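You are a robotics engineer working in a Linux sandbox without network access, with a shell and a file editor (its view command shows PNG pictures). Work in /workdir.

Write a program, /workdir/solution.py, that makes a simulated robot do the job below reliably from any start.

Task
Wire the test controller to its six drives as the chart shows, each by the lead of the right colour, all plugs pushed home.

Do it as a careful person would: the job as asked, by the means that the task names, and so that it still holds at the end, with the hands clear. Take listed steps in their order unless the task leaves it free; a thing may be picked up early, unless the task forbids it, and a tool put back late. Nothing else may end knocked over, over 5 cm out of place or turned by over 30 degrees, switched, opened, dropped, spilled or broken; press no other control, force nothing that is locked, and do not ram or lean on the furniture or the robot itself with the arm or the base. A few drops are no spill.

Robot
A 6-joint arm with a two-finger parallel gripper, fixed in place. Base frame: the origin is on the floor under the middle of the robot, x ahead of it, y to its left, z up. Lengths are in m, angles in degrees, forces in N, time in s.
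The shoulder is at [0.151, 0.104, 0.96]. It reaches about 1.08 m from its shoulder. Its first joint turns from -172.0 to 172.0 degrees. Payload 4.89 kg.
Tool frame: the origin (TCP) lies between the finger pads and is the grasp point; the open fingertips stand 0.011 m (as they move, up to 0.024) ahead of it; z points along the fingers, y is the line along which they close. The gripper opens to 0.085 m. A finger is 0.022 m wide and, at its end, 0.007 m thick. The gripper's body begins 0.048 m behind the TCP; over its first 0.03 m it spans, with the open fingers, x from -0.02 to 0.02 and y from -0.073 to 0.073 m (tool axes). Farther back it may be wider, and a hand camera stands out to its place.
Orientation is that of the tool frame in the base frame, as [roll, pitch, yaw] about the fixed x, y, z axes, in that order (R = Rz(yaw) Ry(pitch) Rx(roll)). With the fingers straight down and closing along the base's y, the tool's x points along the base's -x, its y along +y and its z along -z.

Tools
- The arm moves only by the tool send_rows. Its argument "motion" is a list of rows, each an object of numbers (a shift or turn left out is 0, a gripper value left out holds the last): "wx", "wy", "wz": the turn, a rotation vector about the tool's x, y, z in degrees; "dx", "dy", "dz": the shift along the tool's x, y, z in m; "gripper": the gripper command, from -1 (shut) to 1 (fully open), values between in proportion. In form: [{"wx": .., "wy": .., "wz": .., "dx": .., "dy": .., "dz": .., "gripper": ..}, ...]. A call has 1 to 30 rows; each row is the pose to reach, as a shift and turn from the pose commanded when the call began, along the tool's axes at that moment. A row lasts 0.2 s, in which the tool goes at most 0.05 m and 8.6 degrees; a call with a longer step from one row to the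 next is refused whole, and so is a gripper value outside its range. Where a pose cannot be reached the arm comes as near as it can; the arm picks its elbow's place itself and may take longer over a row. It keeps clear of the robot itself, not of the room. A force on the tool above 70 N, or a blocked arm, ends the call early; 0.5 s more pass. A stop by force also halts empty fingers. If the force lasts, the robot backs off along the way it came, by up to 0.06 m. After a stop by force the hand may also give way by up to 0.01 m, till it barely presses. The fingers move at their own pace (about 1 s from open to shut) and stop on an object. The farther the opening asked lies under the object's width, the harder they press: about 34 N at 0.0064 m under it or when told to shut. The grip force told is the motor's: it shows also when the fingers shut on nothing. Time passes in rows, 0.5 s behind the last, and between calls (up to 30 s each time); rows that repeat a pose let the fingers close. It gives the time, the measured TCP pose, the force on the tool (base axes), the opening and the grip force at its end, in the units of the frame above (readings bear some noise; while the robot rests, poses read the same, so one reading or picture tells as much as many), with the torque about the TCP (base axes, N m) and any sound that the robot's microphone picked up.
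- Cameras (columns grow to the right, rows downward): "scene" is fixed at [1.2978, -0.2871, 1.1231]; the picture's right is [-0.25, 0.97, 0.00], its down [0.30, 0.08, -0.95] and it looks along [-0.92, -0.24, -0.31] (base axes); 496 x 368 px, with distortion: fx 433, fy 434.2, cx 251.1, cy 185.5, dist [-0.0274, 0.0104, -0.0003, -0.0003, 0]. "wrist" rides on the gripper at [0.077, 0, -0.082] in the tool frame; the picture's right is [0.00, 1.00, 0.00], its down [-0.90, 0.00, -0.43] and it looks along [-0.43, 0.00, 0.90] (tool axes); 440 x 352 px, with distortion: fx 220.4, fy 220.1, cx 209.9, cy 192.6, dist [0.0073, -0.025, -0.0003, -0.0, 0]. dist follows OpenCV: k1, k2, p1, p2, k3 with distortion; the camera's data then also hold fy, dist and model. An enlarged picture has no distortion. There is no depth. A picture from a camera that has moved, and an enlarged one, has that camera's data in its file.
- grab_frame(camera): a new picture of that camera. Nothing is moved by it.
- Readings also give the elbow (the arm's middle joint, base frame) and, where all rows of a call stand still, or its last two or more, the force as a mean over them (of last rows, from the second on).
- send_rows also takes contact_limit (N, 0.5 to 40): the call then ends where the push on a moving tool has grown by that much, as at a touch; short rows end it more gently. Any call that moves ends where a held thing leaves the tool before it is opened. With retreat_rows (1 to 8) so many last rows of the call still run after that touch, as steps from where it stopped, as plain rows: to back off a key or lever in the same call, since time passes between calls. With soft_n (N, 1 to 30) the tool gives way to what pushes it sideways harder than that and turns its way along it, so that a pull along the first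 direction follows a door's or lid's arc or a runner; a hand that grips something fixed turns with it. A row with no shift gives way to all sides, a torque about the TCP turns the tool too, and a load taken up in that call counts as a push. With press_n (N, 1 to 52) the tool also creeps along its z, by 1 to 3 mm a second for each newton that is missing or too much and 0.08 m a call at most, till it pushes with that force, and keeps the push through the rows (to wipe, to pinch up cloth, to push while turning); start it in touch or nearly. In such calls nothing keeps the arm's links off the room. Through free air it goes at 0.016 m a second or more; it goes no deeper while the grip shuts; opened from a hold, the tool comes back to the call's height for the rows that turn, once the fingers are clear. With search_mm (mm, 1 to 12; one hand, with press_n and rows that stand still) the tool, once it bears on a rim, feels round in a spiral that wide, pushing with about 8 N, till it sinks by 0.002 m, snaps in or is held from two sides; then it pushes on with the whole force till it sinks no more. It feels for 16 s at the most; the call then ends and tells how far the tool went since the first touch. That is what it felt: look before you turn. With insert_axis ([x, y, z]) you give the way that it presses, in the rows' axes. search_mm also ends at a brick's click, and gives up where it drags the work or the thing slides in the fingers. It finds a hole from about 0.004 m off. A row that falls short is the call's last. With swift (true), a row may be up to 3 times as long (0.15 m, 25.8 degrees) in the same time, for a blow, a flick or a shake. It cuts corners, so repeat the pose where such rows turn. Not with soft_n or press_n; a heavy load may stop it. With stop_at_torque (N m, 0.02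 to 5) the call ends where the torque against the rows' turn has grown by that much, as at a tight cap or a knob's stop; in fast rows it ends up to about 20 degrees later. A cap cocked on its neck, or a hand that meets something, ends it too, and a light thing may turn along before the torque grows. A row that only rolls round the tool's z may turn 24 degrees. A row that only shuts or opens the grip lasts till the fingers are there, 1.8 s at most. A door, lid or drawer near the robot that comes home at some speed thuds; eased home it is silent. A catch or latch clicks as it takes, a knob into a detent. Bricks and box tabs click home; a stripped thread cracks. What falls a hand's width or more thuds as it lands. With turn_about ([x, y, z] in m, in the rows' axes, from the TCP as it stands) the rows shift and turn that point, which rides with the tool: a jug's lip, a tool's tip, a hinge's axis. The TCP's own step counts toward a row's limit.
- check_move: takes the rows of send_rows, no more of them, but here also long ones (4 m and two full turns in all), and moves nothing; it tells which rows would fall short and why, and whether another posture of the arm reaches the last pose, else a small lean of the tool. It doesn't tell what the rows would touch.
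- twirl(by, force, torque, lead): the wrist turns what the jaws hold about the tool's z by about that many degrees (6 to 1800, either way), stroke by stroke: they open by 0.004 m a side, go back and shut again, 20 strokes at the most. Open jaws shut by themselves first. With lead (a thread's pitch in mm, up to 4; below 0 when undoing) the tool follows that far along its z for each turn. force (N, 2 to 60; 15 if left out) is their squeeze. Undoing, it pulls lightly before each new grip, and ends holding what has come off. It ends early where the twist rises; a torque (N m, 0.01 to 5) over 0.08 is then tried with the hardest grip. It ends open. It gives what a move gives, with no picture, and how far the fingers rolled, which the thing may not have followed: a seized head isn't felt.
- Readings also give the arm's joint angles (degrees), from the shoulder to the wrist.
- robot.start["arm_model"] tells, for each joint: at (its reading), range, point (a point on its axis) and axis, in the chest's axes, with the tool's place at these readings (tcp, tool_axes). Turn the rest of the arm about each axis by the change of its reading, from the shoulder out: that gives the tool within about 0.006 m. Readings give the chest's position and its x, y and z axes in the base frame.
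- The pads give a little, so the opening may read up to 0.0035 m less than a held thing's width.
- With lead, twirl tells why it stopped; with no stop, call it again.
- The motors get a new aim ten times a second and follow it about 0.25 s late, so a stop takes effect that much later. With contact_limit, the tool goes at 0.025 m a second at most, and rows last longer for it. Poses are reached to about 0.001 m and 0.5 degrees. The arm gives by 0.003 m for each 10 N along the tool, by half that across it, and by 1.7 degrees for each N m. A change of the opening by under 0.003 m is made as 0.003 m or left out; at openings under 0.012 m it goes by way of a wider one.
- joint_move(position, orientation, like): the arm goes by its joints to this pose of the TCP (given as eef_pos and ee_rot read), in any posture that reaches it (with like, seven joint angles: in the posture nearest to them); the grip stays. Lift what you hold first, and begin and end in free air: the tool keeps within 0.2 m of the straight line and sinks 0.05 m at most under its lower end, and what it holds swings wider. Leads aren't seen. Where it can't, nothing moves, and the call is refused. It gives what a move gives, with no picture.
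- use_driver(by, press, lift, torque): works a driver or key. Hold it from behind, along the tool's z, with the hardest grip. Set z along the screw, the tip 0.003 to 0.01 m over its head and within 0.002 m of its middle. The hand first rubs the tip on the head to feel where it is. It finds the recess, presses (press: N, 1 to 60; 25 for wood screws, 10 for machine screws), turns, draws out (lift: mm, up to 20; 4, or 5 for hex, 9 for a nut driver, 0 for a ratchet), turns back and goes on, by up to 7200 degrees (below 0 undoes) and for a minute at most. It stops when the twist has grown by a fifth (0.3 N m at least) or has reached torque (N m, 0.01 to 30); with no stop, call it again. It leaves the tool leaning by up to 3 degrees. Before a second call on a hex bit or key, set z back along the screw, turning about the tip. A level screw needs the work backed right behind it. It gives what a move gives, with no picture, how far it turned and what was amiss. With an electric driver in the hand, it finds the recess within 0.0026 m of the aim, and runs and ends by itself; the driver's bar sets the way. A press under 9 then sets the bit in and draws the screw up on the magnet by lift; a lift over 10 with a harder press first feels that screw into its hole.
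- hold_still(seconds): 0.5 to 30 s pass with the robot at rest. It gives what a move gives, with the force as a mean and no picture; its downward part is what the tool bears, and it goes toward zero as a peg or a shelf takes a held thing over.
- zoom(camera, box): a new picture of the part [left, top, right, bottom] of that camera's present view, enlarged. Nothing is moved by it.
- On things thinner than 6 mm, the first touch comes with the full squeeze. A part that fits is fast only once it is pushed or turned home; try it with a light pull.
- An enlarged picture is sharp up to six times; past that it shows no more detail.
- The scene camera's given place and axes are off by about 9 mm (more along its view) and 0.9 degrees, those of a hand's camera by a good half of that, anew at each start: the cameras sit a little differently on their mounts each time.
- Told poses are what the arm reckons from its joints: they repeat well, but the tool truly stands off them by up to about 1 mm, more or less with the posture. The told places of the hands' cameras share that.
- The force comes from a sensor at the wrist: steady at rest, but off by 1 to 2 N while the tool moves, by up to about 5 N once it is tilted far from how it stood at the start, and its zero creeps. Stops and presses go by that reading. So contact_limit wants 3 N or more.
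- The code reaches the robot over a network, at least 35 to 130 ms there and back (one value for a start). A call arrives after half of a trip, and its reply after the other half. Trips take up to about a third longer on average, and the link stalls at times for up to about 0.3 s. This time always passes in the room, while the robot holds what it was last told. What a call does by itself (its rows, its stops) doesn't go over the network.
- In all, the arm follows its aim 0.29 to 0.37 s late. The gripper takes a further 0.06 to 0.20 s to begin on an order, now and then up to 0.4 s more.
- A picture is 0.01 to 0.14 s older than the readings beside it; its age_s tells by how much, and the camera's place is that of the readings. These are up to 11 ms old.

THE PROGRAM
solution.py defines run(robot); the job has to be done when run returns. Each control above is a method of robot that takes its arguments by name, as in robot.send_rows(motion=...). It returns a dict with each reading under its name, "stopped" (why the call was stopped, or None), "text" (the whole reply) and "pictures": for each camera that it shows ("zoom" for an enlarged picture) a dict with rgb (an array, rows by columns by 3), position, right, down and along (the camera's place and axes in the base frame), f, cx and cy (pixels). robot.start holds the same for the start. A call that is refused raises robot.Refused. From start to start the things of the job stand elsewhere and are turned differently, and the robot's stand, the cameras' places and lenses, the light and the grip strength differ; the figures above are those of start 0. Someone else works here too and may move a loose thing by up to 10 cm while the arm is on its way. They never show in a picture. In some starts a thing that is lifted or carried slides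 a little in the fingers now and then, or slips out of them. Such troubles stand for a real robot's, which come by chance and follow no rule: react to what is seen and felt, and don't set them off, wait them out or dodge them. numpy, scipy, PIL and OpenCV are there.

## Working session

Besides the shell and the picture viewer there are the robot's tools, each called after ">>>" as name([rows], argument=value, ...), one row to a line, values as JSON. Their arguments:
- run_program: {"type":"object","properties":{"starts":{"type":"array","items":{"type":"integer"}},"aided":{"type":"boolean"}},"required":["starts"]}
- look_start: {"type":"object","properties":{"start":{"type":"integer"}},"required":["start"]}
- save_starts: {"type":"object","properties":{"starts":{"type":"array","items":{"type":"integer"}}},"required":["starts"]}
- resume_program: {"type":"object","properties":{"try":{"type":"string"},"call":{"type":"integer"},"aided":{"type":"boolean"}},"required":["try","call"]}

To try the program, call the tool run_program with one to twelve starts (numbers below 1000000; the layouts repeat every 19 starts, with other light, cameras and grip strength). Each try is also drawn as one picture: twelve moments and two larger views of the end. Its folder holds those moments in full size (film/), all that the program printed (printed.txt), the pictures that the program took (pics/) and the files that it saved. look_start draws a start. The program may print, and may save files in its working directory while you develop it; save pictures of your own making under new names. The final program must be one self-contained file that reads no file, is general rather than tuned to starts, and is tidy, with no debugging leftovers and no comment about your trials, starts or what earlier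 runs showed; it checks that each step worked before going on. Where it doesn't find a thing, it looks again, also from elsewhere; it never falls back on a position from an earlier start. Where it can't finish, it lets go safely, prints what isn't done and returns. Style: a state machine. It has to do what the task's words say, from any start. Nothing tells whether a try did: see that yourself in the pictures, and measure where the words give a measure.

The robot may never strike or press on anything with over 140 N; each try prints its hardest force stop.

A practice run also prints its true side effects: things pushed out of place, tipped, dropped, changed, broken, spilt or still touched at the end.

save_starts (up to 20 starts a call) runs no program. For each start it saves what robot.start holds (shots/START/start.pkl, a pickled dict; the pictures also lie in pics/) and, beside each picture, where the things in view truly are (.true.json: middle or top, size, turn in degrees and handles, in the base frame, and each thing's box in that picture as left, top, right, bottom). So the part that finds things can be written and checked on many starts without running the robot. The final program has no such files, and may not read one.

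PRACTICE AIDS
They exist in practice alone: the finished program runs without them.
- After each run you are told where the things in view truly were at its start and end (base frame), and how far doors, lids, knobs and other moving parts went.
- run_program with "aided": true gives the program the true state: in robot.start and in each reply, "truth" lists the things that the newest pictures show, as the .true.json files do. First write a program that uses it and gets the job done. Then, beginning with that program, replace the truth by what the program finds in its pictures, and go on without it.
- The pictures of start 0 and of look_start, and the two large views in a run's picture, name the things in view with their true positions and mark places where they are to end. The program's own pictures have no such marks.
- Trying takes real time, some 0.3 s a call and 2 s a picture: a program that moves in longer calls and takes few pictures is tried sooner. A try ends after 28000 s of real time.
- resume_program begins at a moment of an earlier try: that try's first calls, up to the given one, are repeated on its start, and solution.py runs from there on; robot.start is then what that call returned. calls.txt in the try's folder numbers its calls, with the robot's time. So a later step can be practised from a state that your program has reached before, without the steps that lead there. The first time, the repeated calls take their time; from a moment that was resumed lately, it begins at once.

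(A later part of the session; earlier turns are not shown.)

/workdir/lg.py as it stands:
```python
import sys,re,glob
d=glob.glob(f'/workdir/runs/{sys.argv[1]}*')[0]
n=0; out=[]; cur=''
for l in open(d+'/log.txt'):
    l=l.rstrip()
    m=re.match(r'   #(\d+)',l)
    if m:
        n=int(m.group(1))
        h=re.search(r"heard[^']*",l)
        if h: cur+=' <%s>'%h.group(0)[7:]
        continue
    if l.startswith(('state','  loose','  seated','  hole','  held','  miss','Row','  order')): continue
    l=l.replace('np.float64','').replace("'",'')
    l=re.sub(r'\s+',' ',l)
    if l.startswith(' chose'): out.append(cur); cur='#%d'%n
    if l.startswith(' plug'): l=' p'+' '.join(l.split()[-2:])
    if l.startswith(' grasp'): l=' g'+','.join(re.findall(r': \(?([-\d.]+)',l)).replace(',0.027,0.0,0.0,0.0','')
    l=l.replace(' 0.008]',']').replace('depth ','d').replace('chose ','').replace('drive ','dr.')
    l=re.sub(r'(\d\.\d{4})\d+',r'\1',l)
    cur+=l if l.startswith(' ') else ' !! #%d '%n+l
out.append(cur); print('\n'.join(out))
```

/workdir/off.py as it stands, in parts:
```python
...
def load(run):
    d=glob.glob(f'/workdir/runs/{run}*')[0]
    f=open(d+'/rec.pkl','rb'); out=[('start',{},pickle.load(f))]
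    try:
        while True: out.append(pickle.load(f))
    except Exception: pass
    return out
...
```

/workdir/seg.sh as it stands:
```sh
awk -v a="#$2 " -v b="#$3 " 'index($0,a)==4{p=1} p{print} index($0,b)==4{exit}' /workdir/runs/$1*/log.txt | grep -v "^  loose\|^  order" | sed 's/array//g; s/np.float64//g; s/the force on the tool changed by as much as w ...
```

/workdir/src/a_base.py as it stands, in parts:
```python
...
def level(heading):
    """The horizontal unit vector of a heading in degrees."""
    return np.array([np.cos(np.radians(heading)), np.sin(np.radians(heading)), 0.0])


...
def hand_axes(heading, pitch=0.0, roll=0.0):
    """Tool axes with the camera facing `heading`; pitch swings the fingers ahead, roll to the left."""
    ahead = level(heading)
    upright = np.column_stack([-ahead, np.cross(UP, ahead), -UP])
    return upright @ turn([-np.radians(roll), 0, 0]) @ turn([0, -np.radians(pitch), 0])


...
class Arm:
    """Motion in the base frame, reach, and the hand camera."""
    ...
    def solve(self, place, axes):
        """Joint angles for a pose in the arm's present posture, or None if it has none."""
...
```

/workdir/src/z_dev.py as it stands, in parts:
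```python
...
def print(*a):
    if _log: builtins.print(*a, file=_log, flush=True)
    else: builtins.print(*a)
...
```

```bash
cd /workdir && for s in 200 201 204; do echo "== $s"; python3 lg.py 015_start$s | cut -c1-420 | head -40; done
```

```text
== 200
 drives [0.3698, 0.2853, 0.201] drives [-0.199, -0.2846, -0.3699] chart [red, orange, green, purple, yellow, white] [0 3 1 4 2 5]
#19 green [-0.157 0.108] -> aside p0.78 0.99 g0.0 p0.86 0.95 aside [-0.16 0.2]
#34 white [-0.105 0.06] -> dr.F [-0.07 0.18] p0.9 0.99 g0.0 p0.9 0.95 !! #45 lay_out: a move fell short (None) aside [-0.1 0.2]
#53 white [-0.074 0.094] -> dr.F [-0.08 0.19] p0.85 0.99 g0.0 p0.89 0.92 !! #64 lay_out: a move fell short (None) aside [-0.06 0.2]
#72 yellow [0.079 0.093] -> E [0.09 0.21] p0.87 1.0 g0.0 p0.91 0.96 d0.0087 <snap> d0.013
#93 yellow [0.03 0.038] -> dr.E p0.82 1.0 g0.3 p0.87 0.91 d0.0085 <snap> d0.0127
#112 orange [-0.25 0.16] -> dr.B [0.07 0.21] p0.85 1.0 g0.0 p0.82 0.96 d0.0078 <snap> d0.0121
#133 orange [-0.04 0.226] -> B p0.72 1.0 g0.524,0.027,0.008,0.0,0.0 p0.85 0.91 d0.0029 <snap> searched, d0.0139 d0.0139
#155 purple [0.275 0.117] -> aside p0.87 0.99 g0.0 p0.8 0.99 aside [0.28 0.21]
#170 red [0.18 0.127] -> dr.A [0.08 0.19] p0.87 0.98 g0.0 p0.91 0.96 d0.0095 <snap> d0.0141
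#191 red [0.189 0.188] -> A p0.82 0.99 g0.0 p0.88 0.92 d0.0105 <snap> d0.015
#210 green [-0.178 0.158] -> dr.C [0.01 0.2] p0.71 0.99 g2.335,0.022,-0.02,-0.008,0.0 p0.83 0.91 touch -0.0043 d0.0092 <snap> d0.0147
#234 green [0.063 0.147] -> C p0.89 0.99 g0.0 p0.91 0.95 d0.0089 <snap> d0.0136
#253 white [-0.162 0.127] -> dr.F [-0.1 0.21] p0.91 0.98 g0.554,0.027,-0.012,-0.008,0.0 p0.86 0.94 !! #266 lay_out: a move fell short (None) aside [-0.09 0.21]
#274 white [-0.201 0.265] -> dr.F [-0.1 0.21] p0.8 0.95 g0.0 p0.87 0.91 !! #285 lay_out: a move fell short (None) aside [-0.13 0.2]
#293 white [-0.128 0.2] -> dr.F [-0.1 0.21] p0.85 0.98 g0.0 p0.9 0.93 !! #304 lay_out: a move fell short (None) aside [-0.14 0.2]
#312 white [-0.14 0.199] -> dr.F [-0.1 0.21] p0.78 0.98 g0.0 p0.85 0.95 !! #323 lay_out: a move fell short (None) aside [-0.14 0.2]
#331 white [-0.142 0.2] -> dr.F [-0.1 0.21] p0.85 0.97 g0.0 p0.89 0.95 !! #342 lay_out: a move fell short (None) aside [-0.14 0.2]
#350 white [-0.276 0.194] -> dr.F [-0.1 0.21] !! #351 inspect: a move fell short (None)
#355 purple [0.334 0.144] -> dr.D [-0.01 0.2] p0.78 0.98 g0.0 p0.73 0.94 d0.0082 <snap> d0.0124
#376 purple [-0.101 0.193] -> D p0.81 1.0 g0.202 p0.71 0.64 d0.0073 <snap> d0.0113
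#395 white [-0.107 0.148] -> dr.F [-0.1 0.21] p0.83 0.97 g0.002 p0.9 0.98 !! #406 lay_out: a move fell short (None) aside [-0.14 0.21]
#414 white [-0.144 0.21] -> dr.F [-0.1 0.21] p0.83 0.98 g0.0 p0.85 0.95 !! #425 lay_out: a move fell short (None) aside [-0.13 0.21]
#433 white [0. 0.275] -> dr.F [-0.1 0.21] p0.91 1.0 g0.002 p0.88 0.94 !! #444 lay_out: a move fell short (None) aside [-0.13 0.21]
#452 white [-0.212 0.168] -> dr.F [-0.1 0.21] p0.83 0.99 g0.0 p0.88 0.97 !! #463 lay_out: a move fell short (None) aside [-0.18 0.21]
#471 white [-0.167 0.208] -> dr.F [-0.1 0.21] p0.91 0.96 g0.0 p0.88 0.95 !! #482 lay_out: a move fell short (None) aside [-0.13 0.21]
#490 white [-0.128 0.209] -> dr.F [-0.1 0.21] p0.83 0.99 g0.0 p0.85 0.95 !! #501 lay_out: a move fell short (None) aside [-0.13 0.21]
#509 white [-0.13 0.21] -> dr.F [-0.1 0.21] p0.79 0.98 g0.0 p0.79 0.97 !! #520 lay_out: a move fell short (None) aside [-0.13 0.21]
#528 white [-0.129 0.211] -> dr.F [-0.1 0.21] p0.78 0.98 g0.0 p0.89 0.96 !! #539 lay_out: a move fell short (None) aside [-0.13 0.21]
#547 white [-0.129 0.211] -> dr.F [-0.1 0.21] p0.82 0.98 g0.0 p0.8 0.97 !! #558 lay_out: a move fell short (None) aside [-0.13 0.21]
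#566 white [-0.129 0.211] -> dr.F [-0.1 0.21] p0.8 0.97 g0.0 p0.86 0.95 !! #577 lay_out: a move fell short (None) aside [-0.13 0.21]
#585 white [-0.13 0.209] -> dr.F [-0.1 0.21] p0.82 0.98 g0.0 p0.86 0.93 !! #596 lay_out: a move fell short (None) aside [-0.14 0.21]
#604 white [-0.141 0.209] -> dr.F [-0.1 0.21] p0.81 0.98 g0.0 p0.88 0.91 !! #615 lay_out: a move fell short (None) aside [-0.14 0.21]
#623 white [-0.142 0.209] -> dr.F [-0.1 0.21] p0.81 0.98 g0.0 p0.89 0.92 !! #634 lay_out: a move fell short (None) aside [-0.14 0.21]
#642 white [-0.14 0.209] -> dr.F [-0.1 0.21] p0.79 0.99 g0.0 p0.88 0.91 !! #653 lay_out: a move fell short (None) aside [-0.14 0.21]
#661 white [-0.141 0.21] -> dr.F [-0.1 0.21] p0.79 0.99 g0.0 p0.85 0.88 !! #672 lay_out: a move fell short (None) aside [-0.14 0.21]
#680 white [-0.14 0.21] -> dr.F [-0.1 0.21] p0.78 0.99 g0.0 p0.86 0.89 !! #691 lay_out: a move fell short (None) aside [-0.14 0.21]
#699 white [-0.14 0.21] -> dr.F [-0.1 0.21] p0.81 0.98 g0.0 p0.86 0.88 !! #710 lay_out: a move fell short (None) aside [-0.14 0.21]
#718 white [-0.143 0.21] -> dr.F [-0.1 0.21] p0.76 0.97 g0.0 p0.86 0.91 !! #729 lay_out: a move fell short (None) aside [-0.14 0.21]
#737 white [-0.141 0.209] -> dr.F [-0.1 0.21] p0.77 0.99 g0.0 p0.86 0.9 !! #748 lay_out: a move fell short (None) aside [-0.14 0.21]
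== 201
 drives [0.3701, 0.2849, 0.1999] drives [-0.1996, -0.2848, -0.3696] chart [red, orange, green, purple, yellow, white] [0 3 1 4 2 5]
#19 green [-0.237 0.133] -> aside p0.84 0.99 g0.0 p0.88 0.95 touch 0.0009 aside [-0.15 0.21]
#35 white [-0.094 0.117] -> dr.F [-0.07 0.18] p0.85 0.98 g0.0 p0.88 0.92 !! #46 lay_out: a move fell short (None) aside [-0.1 0.21]
#54 purple [0.312 0.075] -> dr.D [-0.02 0.21] p0.8 0.97 g0.0 p0.85 0.91 d0.0082 <snap> d0.0126
#75 purple [-0.072 0.176] -> D p0.65 1.0 g0.0 p0.75 0.68 d0.0081 <snap> d0.0122
#94 red [0.174 0.049] -> A [0.28 0.22] p0.86 0.99 g0.0 p0.89 0.98 d0.0081 <snap> d0.0124
#121 red [0.166 0.31] -> dr.A p0.23 0.52 g0.002 p0.2 0.17 !! #125 take_plug: the plug has moved
#137 red [0.166 0.31] -> dr.A p0.18 0.52 g0.352,0.027,0.016,0.0,0.0 p0.19 0.17 !! #141 take_plug: the plug has moved
#153 red [0.167 0.311] -> dr.A p0.16 0.52 g0.362,0.027,-0.016,0.0,0.0 p0.21 0.29 !! #157 take_plug: the plug has moved
#169 red [0.166 0.31] -> dr.A p0.18 0.52 g0.706,0.027,0.032,0.0,0.0 p0.19 0.19 !! #173 take_plug: the plug has moved
#185 red [0.167 0.311] -> dr.A p0.2 0.52 g0.704,0.027,-0.032,0.0,0.0 p0.23 0.29 !! #189 take_plug: the plug has moved
#201 red [0.166 0.311] -> dr.A p0.21 0.52 g1.078,0.027,0.048,0.0,0.0 p0.21 0.21 !! #205 take_plug: the plug has moved
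#217 red [0.166 0.311] -> dr.A p0.19 0.51 g1.114,0.027,-0.048,0.0,0.0 p0.19 0.23 !! #221 take_plug: the plug has moved
#233 red [0.166 0.31] -> dr.A p0.24 0.53 g2.0 p0.17 0.16 !! #237 take_plug: the plug has moved
#248 red [0.164 0.311] -> drag drag [0.1168 0.2256 0.008 ] 0.1 end [0.1564 0.3168 0.008 ] to [0.18 0.11] gap 0.0035
#263 red [0.153 0.277] -> dr.A p0.8 1.0 g0.0 p0.86 0.91 touch 0.0008 d0.0089 <snap> d0.0131
#285 yellow [0.117 0.319] -> E [0.21 0.2] p0.41 0.97 g0.0 p0.38 0.35 !! #293 take_plug: the fingers dont hold the plug alone
#299 yellow [0.007 0.157] -> E [0.21 0.2] p0.87 0.98 g0.0 p0.87 0.89 touch 0.0007 d0.0084 <snap> d0.0126
#321 yellow [-0.012 0.31] -> dr.E p0.13 0.62 g0.0 p0.14 0.15 !! #325 take_plug: the plug has moved
#331 yellow [-0.012 0.309] -> dr.E p0.15 0.62 g0.352,0.027,-0.016,0.0,0.0 p0.17 0.23 !! #335 take_plug: the plug has moved
#341 yellow [-0.012 0.309] -> dr.E p0.14 0.62 g0.352,0.027,0.016,0.0,0.0 p0.17 0.21 !! #345 take_plug: the plug has moved
#351 yellow [-0.012 0.309] -> dr.E p0.2 0.62 g0.704,0.027,0.032,0.0,0.0 p0.2 0.19 !! #355 take_plug: the plug has moved
#361 yellow [-0.012 0.309] -> dr.E p0.2 0.62 g0.709,0.027,-0.032,0.0,0.0 p0.24 0.23 !! #365 take_plug: the plug has moved
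#371 yellow [-0.012 0.309] -> dr.E p0.17 0.62 g1.056,0.027,-0.048,0.0,0.0 p0.27 0.25 !! #375 take_plug: the plug has moved
#381 yellow [-0.012 0.309] -> dr.E p0.18 0.62 g1.056,0.027,0.048,0.0,0.0 p0.22 0.25 !! #385 take_plug: the plug has moved
#391 yellow [-0.012 0.309] -> dr.E p0.13 0.62 g2.0 p0.13 0.12 !! #395 take_plug: the plug has moved
#401 yellow [-0.012 0.309] -> dr.E p0.22 0.62 g2.352,0.027,0.016,0.0,0.0 p0.18 0.17 !! #405 take_plug: the plug has moved
#411 yellow [-0.012 0.309] -> dr.E p0.17 0.62 g2.352,0.027,-0.016,0.0,0.0 p0.19 0.19 !! #415 take_plug: the plug has moved
#421 yellow [-0.012 0.309] -> dr.E p0.19 0.62 g2.704,0.027,-0.032,0.0,0.0 p0.21 0.18 !! #425 take_plug: the plug has moved
#431 yellow [-0.012 0.309] -> dr.E p0.14 0.63 g2.704,0.027,0.032,0.0,0.0 p0.19 0.24 !! #435 take_plug: the plug has moved
#441 yellow [-0.012 0.309] -> dr.E p0.17 0.62 g3.056,0.027,0.048,0.0,0.0 p0.18 0.2 !! #445 take_plug: the plug has moved
#451 yellow [-0.012 0.309] -> dr.E p0.14 0.62 g3.064,0.027,-0.048,0.0,0.0 p0.16 0.19 !! #455 take_plug: the plug has moved
#461 yellow [-0.012 0.309] -> dr.E p0.17 0.62 g4.0 p0.17 0.19 !! #465 take_plug: the plug has moved
#471 yellow [-0.012 0.309] -> dr.E p0.15 0.62 g4.352,0.027,-0.016,0.0,0.0 p0.2 0.21 !! #475 take_plug: the plug has moved
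#481 yellow [-0.012 0.309] -> dr.E p0.17 0.62 g4.352,0.027,0.016,0.0,0.0 p0.19 0.2 !! #485 take_plug: the plug has moved
#491 yellow [-0.012 0.309] -> dr.E p0.15 0.62 g4.704,0.027,-0.032,0.0,0.0 p0.29 0.3 !! #500 take_plug: the fingers dont hold the plug alone
#506 yellow [-0.012 0.309] -> dr.E p0.15 0.62 g4.704,0.027,0.032,0.0,0.0 p0.19 0.2 !! #510 take_plug: the plug has moved
#516 yellow [-0.012 0.309] -> dr.E p0.22 0.63 g5.056,0.027,0.048,0.0,0.0 p0.22 0.2 !! #520 take_plug: the plug has moved
#526 yellow [-0.012 0.309] -> dr.E p0.17 0.63 g5.078,0.027,-0.048,0.0,0.0 p0.18 0.14 !! #530 take_plug: the plug has moved
#536 yellow [-0.012 0.309] -> dr.E p0.2 0.62 g6.0 p0.19 0.2 !! #540 take_plug: the plug has moved
== 204
 drives [0.3705, 0.2854, 0.2003] drives [-0.2002, -0.2848, -0.3695] chart [red, orange, green, purple, yellow, white] [0 3 1 4 2 5]
#21 red [0.234 0.121] -> A [0.21 0.21] p0.9 0.99 g0.0 p0.89 0.94 d0.008 <snap> d0.0124
#42 red [0.064 0.036] -> dr.A p0.95 1.0 g0.0 p0.94 1.0 d0.0013 <snap> searched, d0.0116 d0.0116
#62 yellow [0.062 0.106] -> E [0.2 0.21] p0.88 1.0 g0.0 p0.89 0.93 d0.0091 <snap> d0.0133
#83 yellow [0.102 0.115] -> dr.E p0.79 0.98 g0.0 p0.89 0.97 d0.0071 <snap> d0.0113
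#102 green [-0.195 0.091] -> C [0.21 0.21] p0.89 1.0 g0.0 p0.91 0.93 d0.0085 <snap> d0.0126
#123 green [0.175 0.218] -> dr.C p0.9 0.99 g0.0 p0.93 0.95 d0.0005 <snap> searched, d0.0111 d0.011
#143 white [-0.112 0.066] -> dr.F [-0.1 0.21] p0.91 0.95 g0.0 p0.94 0.96 d0.0092 <snap> d0.0136
#164 white [-0.143 0.147] -> F p0.72 0.97 g0.0 p0.44 0.19 !! #169 take_plug: the plug has moved
#174 white [-0.143 0.147] -> F p0.85 0.97 g0.352,0.027,-0.016,0.0,0.0 p0.87 0.92 d0.0073 <snap> d0.0119
#195 orange [-0.191 0.171] -> dr.B [0.07 0.21] p0.87 1.0 g0.0 p0.91 0.98 d0.0082 <snap> d0.0129
#216 orange [-0.135 0.065] -> B p0.82 1.0 g1.765,0.022,-0.012,-0.008,0.035 p0.89 0.98 <pop> !! #228 carry: a move fell short (stopped in row 11: the force on the tool passed its limit at 84 N (the readings are from after the stop); the commanded pose is now the measured one)
#237 white [-0.242 0.022] -> dr.F p0.9 0.99 g0.5 p0.95 0.98 d0.0094 <snap> d0.0135
#256 orange [-0.168 0.024] -> B p0.91 1.0 g0.938,0.027,0.004,0.0,0.0 p0.96 0.98 d0.0075 <snap> d0.0122
#277 purple [0.327 0.149] -> dr.D [-0.01 0.2] p0.87 0.96 g0.0 p0.91 0.94 d0.0094 <snap> d0.0138
#298 purple [-0.217 0.312] -> D p0.17 0.55 g0.0 p0.19 0.22 !! #302 take_plug: the plug has moved
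#308 purple [-0.217 0.312] -> D p0.13 0.55 g0.352,0.027,-0.016,0.0,0.0 p0.14 0.13 !! #312 take_plug: the plug has moved
#318 purple [-0.217 0.312] -> D p0.15 0.55 g0.352,0.027,0.016,0.0,0.0 p0.09 0.08 !! #322 take_plug: the plug has moved
#328 purple [-0.217 0.312] -> D p0.14 0.55 g0.704,0.027,0.032,0.0,0.0 p0.1 0.06 !! #332 take_plug: the plug has moved
#338 purple [-0.217 0.311] -> D p0.15 0.54 g0.731,0.027,-0.032,0.0,0.0 p0.17 0.17 !! #342 take_plug: the plug has moved
#348 purple [-0.217 0.311] -> D p0.14 0.54 g1.056,0.027,0.048,0.0,0.0 p0.13 0.1 !! #352 take_plug: the plug has moved
#358 purple [-0.216 0.312] -> D p0.16 0.55 g1.244,0.027,-0.048,0.0,0.0 p0.15 0.16 !! #362 take_plug: the plug has moved
#368 purple [-0.217 0.312] -> D p0.14 0.55 g2.0 p0.18 0.19 !! #372 take_plug: the plug has moved
#378 purple [-0.217 0.311] -> D p0.27 0.55 g2.352,0.027,-0.016,0.0,0.0 p0.21 0.18 !! #382 take_plug: the plug has moved
#387 purple [-0.216 0.312] -> D p0.16 0.54 g2.352,0.027,0.016,0.0,0.0 p0.14 0.14 !! #391 take_plug: the plug has moved
#397 purple [-0.217 0.312] -> D p0.12 0.55 g2.704,0.027,0.032,0.0,0.0 p0.14 0.1 !! #401 take_plug: the plug has moved
#407 purple [-0.217 0.312] -> D p0.14 0.55 g2.729,0.027,-0.032,0.0,0.0 p0.16 0.18 !! #411 take_plug: the plug has moved
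#417 purple [-0.217 0.312] -> D p0.18 0.55 g3.056,0.027,0.048,0.0,0.0 p0.12 0.1 !! #421 take_plug: the plug has moved
#427 purple [-0.217 0.312] -> D p0.17 0.54 g3.234,0.027,-0.048,0.0,0.0 p0.14 0.13 !! #431 take_plug: the plug has moved
#437 purple [-0.217 0.311] -> D p0.16 0.55 g4.0 p0.16 0.14 !! #441 take_plug: the plug has moved
#447 purple [-0.217 0.312] -> D p0.16 0.55 g4.352,0.027,0.016,0.0,0.0 p0.15 0.15 !! #451 take_plug: the plug has moved
#457 purple [-0.217 0.312] -> D p0.12 0.55 g4.354,0.027,-0.016,0.0,0.0 p0.14 0.14 !! #461 take_plug: the plug has moved
#467 purple [-0.217 0.312] -> D p0.28 0.55 g4.704,0.027,-0.032,0.0,0.0 p0.2 0.16 !! #471 take_plug: the plug has moved
#476 purple [-0.217 0.312] -> D p0.14 0.54 g4.704,0.027,0.032,0.0,0.0 p0.16 0.13 !! #480 take_plug: the plug has moved
#486 purple [-0.217 0.312] -> D p0.14 0.55 g5.056,0.027,0.048,0.0,0.0 p0.14 0.12 !! #490 take_plug: the plug has moved
#496 purple [-0.217 0.312] -> D p0.16 0.55 g5.224,0.027,-0.048,0.0,0.0 p0.15 0.11 !! #500 take_plug: the plug has moved
#506 purple [-0.217 0.312] -> D p0.15 0.55 g6.0 p0.18 0.21 !! #510 take_plug: the plug has moved
#516 purple [-0.217 0.312] -> D p0.15 0.55 g6.352,0.027,-0.016,0.0,0.0 p0.15 0.13 !! #520 take_plug: the plug has moved
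#526 purple [-0.217 0.312] -> D p0.17 0.55 g6.352,0.027,0.016,0.0,0.0 p0.13 0.1 !! #530 take_plug: the plug has moved
#536 purple [-0.217 0.312] -> D p0.16 0.55 g6.704,0.027,0.032,0.0,0.0 p0.15 0.13 !! #540 take_plug: the plug has moved
```

```bash
cd /workdir && grep -n "passed its limit" runs/015*/log.txt | cut -c1-300; bash seg.sh 015_start204 216 237 230; python3 land.py 011 015 | tail -80
```

```text
runs/015_start200/log.txt:1744:   #827 t=1561.2 send n=4 {'contact_limit': 4} p=[0.1881, -0.4577, 0.7663] r=[-179.8, 7.3, 90.2] F=[0.4, -0.6, 0.4] gap=0.0153 stopped in row 4: the force on the tool passed its limit at 70 N (the  
runs/015_start204/log.txt:524:   #228 t=380.1 send n=15  p=[0.4001, -0.5281, 0.8448] r=[-177.6, -1.0, 117.3] F=[1.8, 1.7, -0.1] gap=0.004 stopped in row 11: the force on the tool passed its limit at 84 N (the ['heard: pop']
runs/015_start204/log.txt:525:carry: a move fell short (stopped in row 11: the force on the tool passed its limit at 84 N (the readings are from after the stop); the commanded pose is now the measured one)
   #216 zoom
state choose
  chose orange [-0.135  0.065  0.008] -> B 
state inspect
   #217 t=367.1 send n=10  p=[0.405, -0.6058, 0.8622] r=[-179.8, -0.1, 140.0] F=[0.6, -0.3, 0.1] gap=0.0263  
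   #218 zoom
  plug [-0.1323  0.0663  0.0083] [ 0.7497 -0.6617 -0.0078] 0.82 1.0
  grasp {'cost': (1.765), 'opening': (0.022), 'entry': (-0.012), 'hold': (-0.008), 'back_out': (0.035)} [ 0.  0. -1.]
state take_plug
   #219 t=369.1 send n=5  p=[0.3398, -0.5447, 0.8157] r=[180.0, 0.1, 138.4] F=[0.2, -0.3, 0.1] gap=0.0223  
   #220 zoom
  plug [-0.1323  0.0662  0.0082] [ 0.75   -0.6614 -0.0072] 0.89 0.98
   #221 t=370.7 send n=4  p=[0.34, -0.546, 0.7849] r=[-180.0, 0.1, 138.5] F=[0.1, -0.3, 0.5] gap=0.0223  
   #222 t=372.2 send n=4 {'contact_limit': 5} p=[0.339, -0.5456, 0.7699] r=[180.0, 0.1, 138.4] F=[0.1, 0.0, 0.6] gap=0.0223  
   #223 t=373.3 send n=2 {'contact_limit': 6} p=[0.3426, -0.5485, 0.7688] r=[-180.0, 0.0, 139.0] F=[0.0, 0.3, 0.3] gap=0.0223  
   #224 t=374.4 send n=2 {'contact_limit': 4} p=[0.3416, -0.5493, 0.7644] r=[-180.0, 0.1, 138.4] F=[0.1, 0.4, 0.6] gap=0.0223  
   #225 t=375.7 send n=1  p=[0.3416, -0.5491, 0.7645] r=[-180.0, 0.1, 138.5] F=[-0.01, 0.64, 0.53] gap=0.0155  
   #226 zoom
  held (([-0.0082,  0.0017,  0.0162]), ([-1.    ,  0.    ,  0.0017])) 0.86 was (([-0.0082,  0.    ,  0.0162]), ([-1.    ,  0.    ,  0.0017])) seen [-0.0066  0.0017  0.0151] [-0.9999  0.0003  0.0139]
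   #227 t=377.5 send n=5  p=[0.3158, -0.5263, 0.7689] r=[179.9, -0.5, 138.5] F=[0.6, -0.9, 0.3] gap=0.0155  
state carry
   #228 t=380.1 send n=15  p=[0.4001, -0.5281, 0.8448] r=[-177.6, -1.0, 117.3] F=[1.8, 1.7, -0.1] gap=0.004 row 11: the force on the tool passed its limit at 84 N (the ['heard: pop']
carry: a move fell short (row 11: the force on the tool passed its limit at 84 N (the readings are from after the stop); the commanded pose is now the measured one)
state recover
state let_go
   #229 t=381.6 send n=1  p=[0.3969, -0.5294, 0.8435] r=[-177.5, -1.0, 116.7] F=[0.12, -0.15, 0.26] gap=0.0259  
   #230 t=382.9 send n=3  p=[0.3988, -0.5296, 0.8705] r=[-177.5, -1.0, 116.7] F=[0.0, 0.0, -0.7] gap=0.0259  
state survey
   #231 t=385.5 send n=9  p=[0.4795, -0.4981, 1.1702] r=[180.0, -7.1, 90.3] F=[-0.4, -0.3, -0.3] gap=0.0259  
   #232 zoom
   #233 zoom
state check_sockets
   #234 t=389.5 send n=12  p=[0.1563, -0.6156, 0.9085] r=[179.8, -0.1, 89.5] F=[0.2, 0.7, -0.3] gap=0.0259  
   #235 zoom
  seated white -2.1 0.09 0.0
   #236 t=391.2 send n=4  p=[0.0814, -0.5778, 0.9095] r=[-179.8, 0.1, 90.0] F=[0.1, -0.4, -0.2] gap=0.0259  
   #237 zoom
mate side == landing side
  011_start0    yellow F side +0.051 s -0.07 plan (+0.06 0.21) got (+0.01 0.21) hd   90  err (-0.06 -0.00)
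  011_start0    red    F side -0.037 s +0.37 plan (+0.10 0.18) got (+0.16 0.13) hd  -60  err (+0.06 -0.05)
  011_start0    green  F side +0.052 s +0.02 plan (+0.16 0.21) got (+0.21 0.15) hd   70  err (+0.05 -0.06)
  011_start0    orange F side -0.049 s +0.07 plan (-0.21 0.20) got (-0.14 0.17) hd  -70  err (+0.07 -0.03)
  011_start0    purple F side -0.044 s -0.02 plan (-0.30 0.20) got (-0.27 0.17) hd  -90  err (+0.03 -0.03)
  011_start13   red    F side +0.053 s +0.11 plan (+0.36 0.22) got (+0.37 0.05) hd   60  err (+0.01 -0.17)
  011_start13   yellow F side +0.052 s -0.07 plan (+0.06 0.22) got (+0.12 0.21) hd   90  err (+0.06 -0.01)
  011_start13   green  F side -0.072 s +0.28 plan (+0.01 0.20) got (+0.08 0.18) hd  -80  err (+0.07 -0.02)
  011_start13   white  F side +0.052 s -0.37 plan (-0.10 0.21) got (-0.15 0.08) hd   50  err (-0.05 -0.13)
  011_start13   orange - side -0.092 s +0.07 plan (-0.21 0.20) got (-0.15 0.16) hd  -80  err (+0.06 -0.04)
  011_start13   purple F side -0.126 s -0.02 plan (-0.29 0.21) got (-0.25 0.19) hd  -80  err (+0.04 -0.02)
  011_start3    yellow F side +0.050 s -0.07 plan (+0.09 0.22) got (+0.14 0.22) hd  100  err (+0.05 -0.00)
  011_start3    white  - side -0.042 s -0.11 plan (-0.41 0.17) got (-0.34 0.14) hd  -70  err (+0.07 -0.03)
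  011_start7    green  F side +0.052 s +0.02 plan (+0.25 0.22) got (+0.27 0.17) hd   80  err (+0.02 -0.05)
  011_start7    white  - side +0.080 s -0.37 plan (-0.10 0.21) got (-0.09 0.07) hd   70  err (+0.01 -0.14)
  011_start7    purple F side +0.051 s -0.28 plan (-0.01 0.20) got (-0.18 0.03) hd   20  err (-0.17 -0.17)
  015_start200  green  - side -0.022 s +0.28 plan (+0.01 0.20) got (+0.06 0.15) hd  -70  err (+0.05 -0.05)
  015_start201  purple F side +0.051 s -0.28 plan (-0.02 0.21) got (-0.07 0.18) hd   80  err (-0.05 -0.03)
  015_start201  red    F side +0.041 s +0.11 plan (+0.28 0.22) got (+0.17 0.31) hd  120  err (-0.11 +0.09)
  015_start203  red    F side +0.053 s +0.11 plan (+0.17 0.22) got (+0.22 0.21) hd   90  err (+0.05 -0.01)
  015_start203  green  F side -0.072 s +0.28 plan (+0.01 0.20) got (+0.09 0.18) hd  -80  err (+0.08 -0.02)
  015_start203  white  F side +0.052 s -0.37 plan (-0.10 0.21) got (-0.14 0.20) hd   90  err (-0.04 -0.01)
  015_start203  orange - side -0.086 s +0.07 plan (-0.21 0.20) got (-0.20 0.16) hd  -90  err (+0.01 -0.04)
  015_start204  white  F side +0.052 s -0.37 plan (-0.10 0.21) got (-0.14 0.15) hd   80  err (-0.04 -0.06)
  015_start205  white  F side +0.053 s -0.37 plan (-0.06 0.13) got (-0.17 0.07) hd   50  err (-0.11 -0.06)
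  015_start205  purple F side +0.052 s -0.28 plan (-0.02 0.21) got (-0.06 0.17) hd   80  err (-0.04 -0.04)
  015_start205  yellow F side -0.052 s +0.20 plan (-0.07 0.21) got (-0.01 0.28) hd -160  err (+0.06 +0.07)
  015_start206  purple F side +0.051 s -0.28 plan (-0.12 0.22) got (-0.12 0.17) hd   80  err (-0.00 -0.05)
  015_start206  red    F side -0.052 s +0.37 plan (+0.08 0.19) got (+0.14 0.17) hd  -80  err (+0.06 -0.02)
  015_start206  yellow F side +0.066 s -0.07 plan (+0.21 0.20) got (+0.04 0.03) hd   10  err (-0.17 -0.17)
  015_start206  green  - side +0.088 s +0.02 plan (+0.28 0.22) got (+0.23 0.18) hd   90  err (-0.05 -0.04)
opposite
  011_start3    purple F side -0.052 s -0.28 plan (-0.01 0.20) got (-0.05 0.24) hd  130  err (-0.04 +0.04)
  011_start3    red    F side -0.106 s +0.11 plan (+0.35 0.21) got (+0.42 0.15) hd  100  err (+0.07 -0.06)
  011_start3    green  - side -0.134 s +0.02 plan (+0.30 0.20) got (+0.21 0.17) hd   90  err (-0.09 -0.03)
  011_start3    orange - side -0.029 s -0.20 plan (+0.07 0.21) got (+0.01 0.18) hd   80  err (-0.06 -0.03)
  011_start7    yellow F side -0.051 s -0.07 plan (+0.21 0.20) got (+0.10 0.20) hd   90  err (-0.11 -0.00)
  011_start7    orange F side -0.051 s -0.20 plan (+0.00 0.21) got (-0.03 0.19) hd  100  err (-0.03 -0.02)
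  015_start200  yellow F side -0.044 s -0.07 plan (+0.09 0.21) got (+0.03 0.04) hd   50  err (-0.06 -0.17)
  015_start200  orange F side -0.051 s -0.20 plan (+0.07 0.21) got (-0.04 0.23) hd  110  err (-0.11 +0.02)
  015_start200  red    F side +0.052 s +0.37 plan (+0.08 0.19) got (+0.19 0.19) hd -100  err (+0.11 -0.00)
  015_start200  purple - side -0.088 s -0.28 plan (-0.01 0.20) got (-0.10 0.19) hd  100  err (-0.09 -0.01)
  015_start201  yellow - side -0.055 s -0.07 plan (+0.21 0.20) got (-0.01 0.31) hd  140  err (-0.22 +0.11)
  015_start203  yellow F side -0.052 s -0.07 plan (+0.05 0.22) got (-0.01 0.21) hd  130  err (-0.06 -0.01)
  015_start203  purple F side -0.098 s -0.28 plan (-0.02 0.21) got (-0.13 0.17) hd   90  err (-0.11 -0.04)
  015_start204  red    F side -0.052 s +0.11 plan (+0.21 0.21) got (+0.06 0.04) hd  -10  err (-0.15 -0.17)
  015_start204  yellow F side -0.046 s -0.07 plan (+0.20 0.21) got (+0.10 0.12) hd   80  err (-0.10 -0.09)
  015_start204  green  F side -0.052 s +0.02 plan (+0.21 0.21) got (+0.17 0.22) hd  100  err (-0.04 +0.01)
  015_start204  orange F side -0.050 s -0.20 plan (+0.07 0.21) got (-0.14 0.07) hd   50  err (-0.21 -0.14)
  015_start204  purple F side -0.048 s -0.28 plan (-0.01 0.20) got (-0.22 0.31) hd   90  err (-0.21 +0.11)
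  015_start205  red    - side -0.122 s +0.11 plan (+0.28 0.21) got (+0.24 0.19) hd  120  err (-0.04 -0.02)
  015_start205  green  - side -0.116 s +0.02 plan (+0.28 0.21) got (+0.20 0.16) hd   90  err (-0.08 -0.05)
  015_start205  orange - side -0.116 s -0.20 plan (+0.07 0.21) got (-0.03 0.18) hd   90  err (-0.10 -0.03)
  015_start206  white  F side -0.047 s -0.37 plan (-0.13 0.22) got (-0.16 0.26) hd  110  err (-0.03 +0.04)
  015_start206  orange - side -0.147 s -0.20 plan (+0.07 0.21) got (-0.00 0.21) hd   90  err (-0.07 -0.00)
  015_start207  yellow F side -0.047 s -0.07 plan (+0.03 0.21) got (+0.06 0.15) hd  100  err (+0.03 -0.05)
```

```bash
cd /workdir && cat land.py; cat off.py; nproc; free -g | head -2
```

```text
import sys,re,glob,numpy as np
def arr(s): return np.array(list(map(float,re.findall(r'-?\d+\.?\d*(?:e-?\d+)?',s))))
PU=dict(zip('ABCDEF',0.045*(2.5-np.arange(6)))); DU=dict(red=0.37,orange=-0.2,green=0.285,purple=-0.285,yellow=0.2,white=-0.37); PC=dict(zip(DU,'ABCDEF'))
rows=[]
for run in sys.argv[1:]:
  for d in sorted(glob.glob(f'runs/{run}*')):
    L=open(d+'/log.txt').read().split('\n'); loose=[]; pend=None; touched=set()
    for l in L:
        if l=='state survey': loose=[]
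        if l.startswith('  loose'): w=l.split(); loose.append((w[1],arr(l)))
        if re.match(r'\w+: ',l): pend=None
        if l.startswith('  chose'):
            if pend:
                c=[a for k,a in loose if k==pend['c']]
                pend['got']=c[-1] if c else None; rows.append(pend); pend=None
            m=re.match(r'  chose (\w+) (\[.*?\]) -> (.*?) (\[.*\])',l)
            if m:
                c=m.group(1); p=arr(m.group(2)); land=arr(m.group(4)); two=[a for k,a in loose if k==c]
                s=DU[c] if 'dr' in m.group(3) else PU[PC[c]]
                if len(two)>=2:
                    two=sorted(two[-2:],key=lambda a:np.linalg.norm(a[:2]-p[:2])); me,mate=two
                    h=np.radians(me[3]); lft=np.array([np.cos(h),np.sin(h)])
                    side=(mate[:2]-me[:2])@lft
                    pend=dict(run=d[5:],c=c,side=side,s=s,land=land,fresh=c not in touched)
            touched.add(l.split()[1])
for same in (1,0):
    print('mate side == landing side' if same else 'opposite')
    for r in rows:
        if (np.sign(r['side'])==np.sign(r['land'][0]-r['s']))==same:
            g=r['got']; print('  %-13s %-6s %s side %+.3f s %+.2f plan (%+.2f %.2f) got %s'%(r['run'],r['c'],'F' if r['fresh'] else '-',r['side'],r['s'],*r['land'][:2],'none' if g is None else '(%+.2f %.2f) hd %4d  err (%+.2f %+.2f)'%(*g[:2],g[3],*(g[:2]-r['land'][:2]))))
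import pickle, glob, os, sys

SRC=sorted(f for f in glob.glob('/workdir/src/[a-s]_*.py'))
for _f in SRC: exec(compile(open(_f).read(),_f,'exec'))
np.set_printoptions(precision=4,suppress=True,linewidth=200)
def load(run):
    d=glob.glob(f'/workdir/runs/{run}*')[0]
    f=open(d+'/rec.pkl','rb'); out=[('start',{},pickle.load(f))]
    try:
        while True: out.append(pickle.load(f))
    except Exception: pass
    return out
def pic(rec,i):
    p=rec[i][2]['pictures']; return p.get('zoom') or p.get('wrist') or p.get('scene')
def pics(rec): return [i for i in range(1,len(rec)) if isinstance(rec[i][2],dict) and rec[i][2].get('pictures')]
def show(ims,nc=4,sc=1.0,names=None,out='/workdir/tmp/v.png'):
    H=int(ims[0].shape[0]*sc); W=int(ims[0].shape[1]*sc); o=[]
    for k,i in enumerate(ims):
        if i.ndim==2: i=np.dstack([i]*3)
        i=cv2.resize(np.ascontiguousarray(np.clip(i,0,255).astype(np.uint8)[:,:,::-1]),(W,H),interpolation=cv2.INTER_CUBIC if sc>=1 else cv2.INTER_AREA)
        if names: cv2.putText(i,str(names[k]),(4,14),0,0.5,(0,0,255),1)
        o.append(i)
    while len(o)%nc: o.append(np.zeros_like(o[0]))
    cv2.imwrite(out,np.vstack([np.hstack(o[i:i+nc]) for i in range(0,len(o),nc)]))
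import json
def truth(layout):
    th={}
    for c in ['scene','wrist']:
        for t in json.load(open(f'/workdir/shots/{layout%19}/pics/000_{c}.true.json'))['things']:
            if 'plug' in t['name']: th[tuple(t['centre'])]=t
    return list(th.values())
def draw(view,plug,im=None,sc=1,col=(0,255,255)):
    if im is None: im=cv2.resize(view.rgb,None,fx=sc,fy=sc,interpolation=cv2.INTER_CUBIC)
    P,N=plug_outline(plug.centre,plug.axis,view.place)
    for u in (view.project(P)+0.5)*sc-0.5: cv2.circle(im,(int(round(u[0])),int(round(u[1]))),1,col,-1)
    return im
2
               total        used        free      shared  buff/cache   available
Mem:               3           0           3           0           0           3
```

```bash
cd /workdir && bash seg.sh 015_start200 815 830 240; python3 ov.py 015_start204 "[7,8,9,10,11,12]"
```

```text
   #815 zoom
  plug [-0.1419  0.209   0.0092] [ 0.0234 -0.9988 -0.0432] 0.75 0.99
  grasp {'cost': (0.0), 'opening': (0.027), 'entry': (0.0), 'hold': (0.0), 'back_out': (0.0)} [ 0.  0. -1.]
state take_plug
   #816 t=1538.5 send n=4  p=[0.1871, -0.4602, 0.8156] r=[179.9, 0.1, 91.3] F=[0.1, -0.3, 0.6] gap=0.026  
   #817 zoom
  plug [-0.1416  0.2089  0.0109] [ 0.0157 -0.9913 -0.1308] 0.85 0.89
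   #818 t=1539.9 send n=3  p=[0.1873, -0.4603, 0.788] r=[179.9, 0.0, 91.3] F=[0.8, 0.4, 0.5] gap=0.026  
   #819 t=1541.8 send n=6 {'contact_limit': 4} p=[0.1867, -0.4614, 0.7664] r=[179.9, -0.1, 91.3] F=[0.0, 0.3, 0.7] gap=0.026  
   #820 t=1543.2 send n=1  p=[0.1868, -0.4614, 0.7663] r=[179.9, -0.1, 91.3] F=[-0.02, 0.27, 0.86] gap=0.0153  
   #821 zoom
  held (([ 0.0003, -0.0002,  0.0149]), ([-0.9916,  0.    ,  0.1291])) 0.97 was (([ 0.0003, -0.    ,  0.0149]), ([-0.9916, -0.    ,  0.1291])) seen [ 0.0017 -0.0002  0.014 ] [-0.9894  0.0044  0.1454]
state lay_out
   #822 t=1547.6 send n=18  p=[0.1871, -0.5483, 1.165] r=[179.9, 7.2, 90.3] F=[0.3, 0.0, -1.1] gap=0.0153  
   #823 t=1549.1 send n=4  p=[0.2549, -0.5337, 1.165] r=[179.9, 7.2, 90.3] F=[-0.3, 0.3, -1.2] gap=0.0153  
   #824 t=1553.6 send n=24  p=[-0.0139, -0.5986, 0.9555] r=[-179.7, 7.6, 89.9] F=[0.4, -0.3, -0.4] gap=0.0153  
lay_out: a move fell short (None)
state recover
   #825 t=1557.0 send n=13  p=[0.1862, -0.5485, 0.8349] r=[179.7, 7.7, 90.1] F=[0.0, -0.3, -0.5] gap=0.0153  
state set_aside
  aside [-0.14   0.21   0.008]
   #826 t=1559.7 send n=10  p=[0.1882, -0.4577, 0.7753] r=[-179.8, 7.3, 90.2] F=[0.5, -0.4, -0.5] gap=0.0153  
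   #827 t=1561.2 send n=4 {'contact_limit': 4} p=[0.1881, -0.4577, 0.7663] r=[-179.8, 7.3, 90.2] F=[0.4, -0.6, 0.4] gap=0.0153 row 4: the force on the tool passed its limit at 70 N (the  
state let_go
   #828 t=1562.4 send n=1  p=[0.1882, -0.4575, 0.7657] r=[-179.8, 7.2, 90.2] F=[0.69, -0.29, -0.16] gap=0.026  
   #829 t=1563.9 send n=4  p=[0.1885, -0.4493, 0.8353] r=[-179.8, 7.3, 90.2] F=[0.6, -0.5, -0.2] gap=0.026  
state survey
   #830 t=1566.8 send n=11  p=[0.3284, -0.5466, 1.1696] r=[179.8, -7.0, 90.1] F=[0.0, 0.5, -1.1] gap=0.026  
```

View /workdir/tmp/v.png

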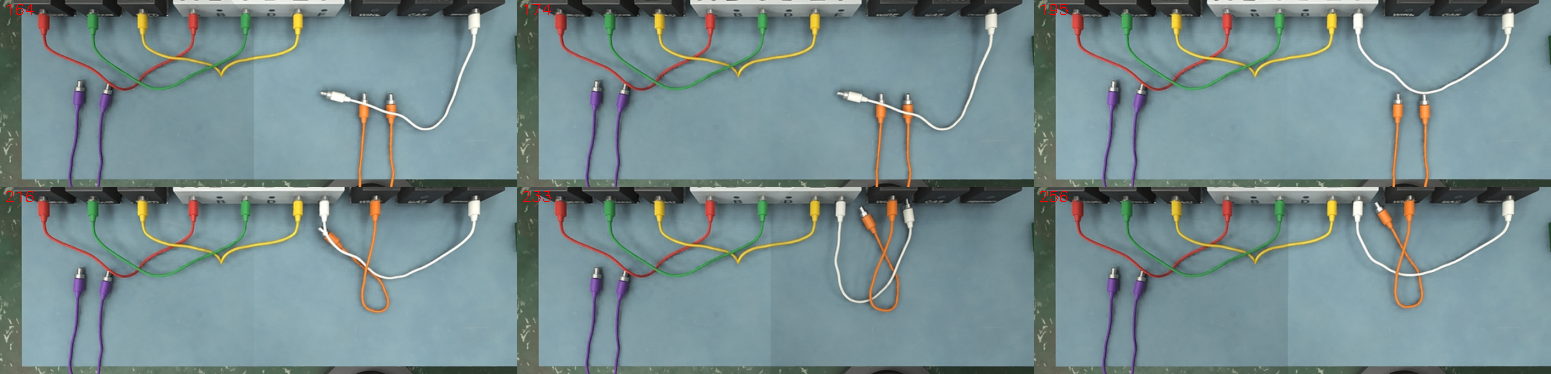

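```bash
cd /workdir && grep -c "slipped" runs/0{11,15}*/log.txt | tr '\n' ' '; echo; grep -h "  slid" runs/0{11,15}*/log.txt | head -20; grep -h "no longer there\|has moved" runs/011*/log.txt | sort | uniq -c
cat > t14.py <<'E'
from off import *
import time
r=load('015_start200')
class R: start=r[0][2]
arm=Arm(R)
print(arm.pivots, np.degrees(arm.limits))
for rad in (0.3,0.4,0.5,0.6,0.7,0.8,0.9):
    for z in (0.765,1.15):
        p=arm.pivots[0]+rad*level(-100); p[2]=z
        t=time.time(); j=arm.solve(p,hand_axes(-90)); print(rad,z,None if j is None else np.round(np.degrees(j),1),round(time.time()-t,4))
E
python3 t14.py; cat mm.py | head -30
```

```text
runs/011_start0/log.txt:0 runs/011_start13/log.txt:0 runs/011_start3/log.txt:0 runs/011_start7/log.txt:0 runs/015_start200/log.txt:0 runs/015_start201/log.txt:0 runs/015_start202/log.txt:0 runs/015_start203/log.txt:0 runs/015_start204/log.txt:0 runs/015_start205/log.txt:0 runs/015_start206/log.txt:0 runs/015_start207/log.txt:0 
  slid [-0.3  0.  -0.1] -2
  slid [-0.3  0.  -0.1] -3
  slid [-1.   0.   0.3] -1
[[ 0.06    0.      0.9601]
 [ 0.1938 -0.0338  0.9601]
 [ 0.0888  0.0854  1.3755]
 [-0.007  -0.2939  1.3517]
 [ 0.1161 -0.325   1.3517]
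 [ 0.0916 -0.4221  1.2518]] [[-170.  170.]
 [ -95.  112.]
 [   2.  164.]
 [ -66.  273.]
 [-170.  170.]
 [-175.  175.]]
0.3 0.765 [-126.6    7.1  155.8  162.9   90.   -36.6] 0.0011
0.3 1.15 [-126.6  -30.9  111.    80.2   90.   -36.6] 0.0006
0.4 0.765 [-119.6   16.7  140.1  156.8   90.   -29.6] 0.0007
0.4 1.15 [-119.6  -15.7  102.3   86.7   90.   -29.6] 0.0004
0.5 0.765 [-115.6   25.3  124.1  149.4   90.   -25.6] 0.0006
0.5 1.15 [-115.6   -1.4   90.4   89.    90.   -25.6] 0.0004
0.6 0.765 [-112.9   34.1  107.   141.1   90.   -22.9] 0.0007
0.6 1.15 [-112.9   12.6   74.8   87.5   90.   -22.9] 0.0005
0.7 0.765 [-111.    43.7   87.9  131.6   90.   -21. ] 0.0006
0.7 1.15 [-111.    27.8   54.    81.8   90.   -21. ] 0.0005
0.8 0.765 [-109.7   55.1   64.9  120.    90.   -19.7] 0.0006
0.8 1.15 [-109.7   52.2   11.8   64.1   90.   -19.7] 0.0009
0.9 0.765 [-108.6   72.7   29.   101.7   90.   -18.6] 0.0009
0.9 1.15 None 0.0035
import sys, cv2, numpy as np
# mm.py out ncols scale files...
out=sys.argv[1]; nc=int(sys.argv[2]); sc=float(sys.argv[3]); fs=sys.argv[4:]
ims=[cv2.imread(f) for f in fs]
W=int(ims[0].shape[1]*sc); H=int(ims[0].shape[0]*sc)
ims=[cv2.putText(cv2.resize(i,(W,H),interpolation=cv2.INTER_CUBIC if sc>=1 else cv2.INTER_AREA),f.split('/')[-1][:-4],(4,14),0,0.5,(0,0,255),1) for i,f in zip(ims,fs)]
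while len(ims)%nc: ims.append(np.zeros_like(ims[0]))
cv2.imwrite(out,np.vstack([np.hstack(ims[i:i+nc]) for i in range(0,len(ims),nc)]))
```

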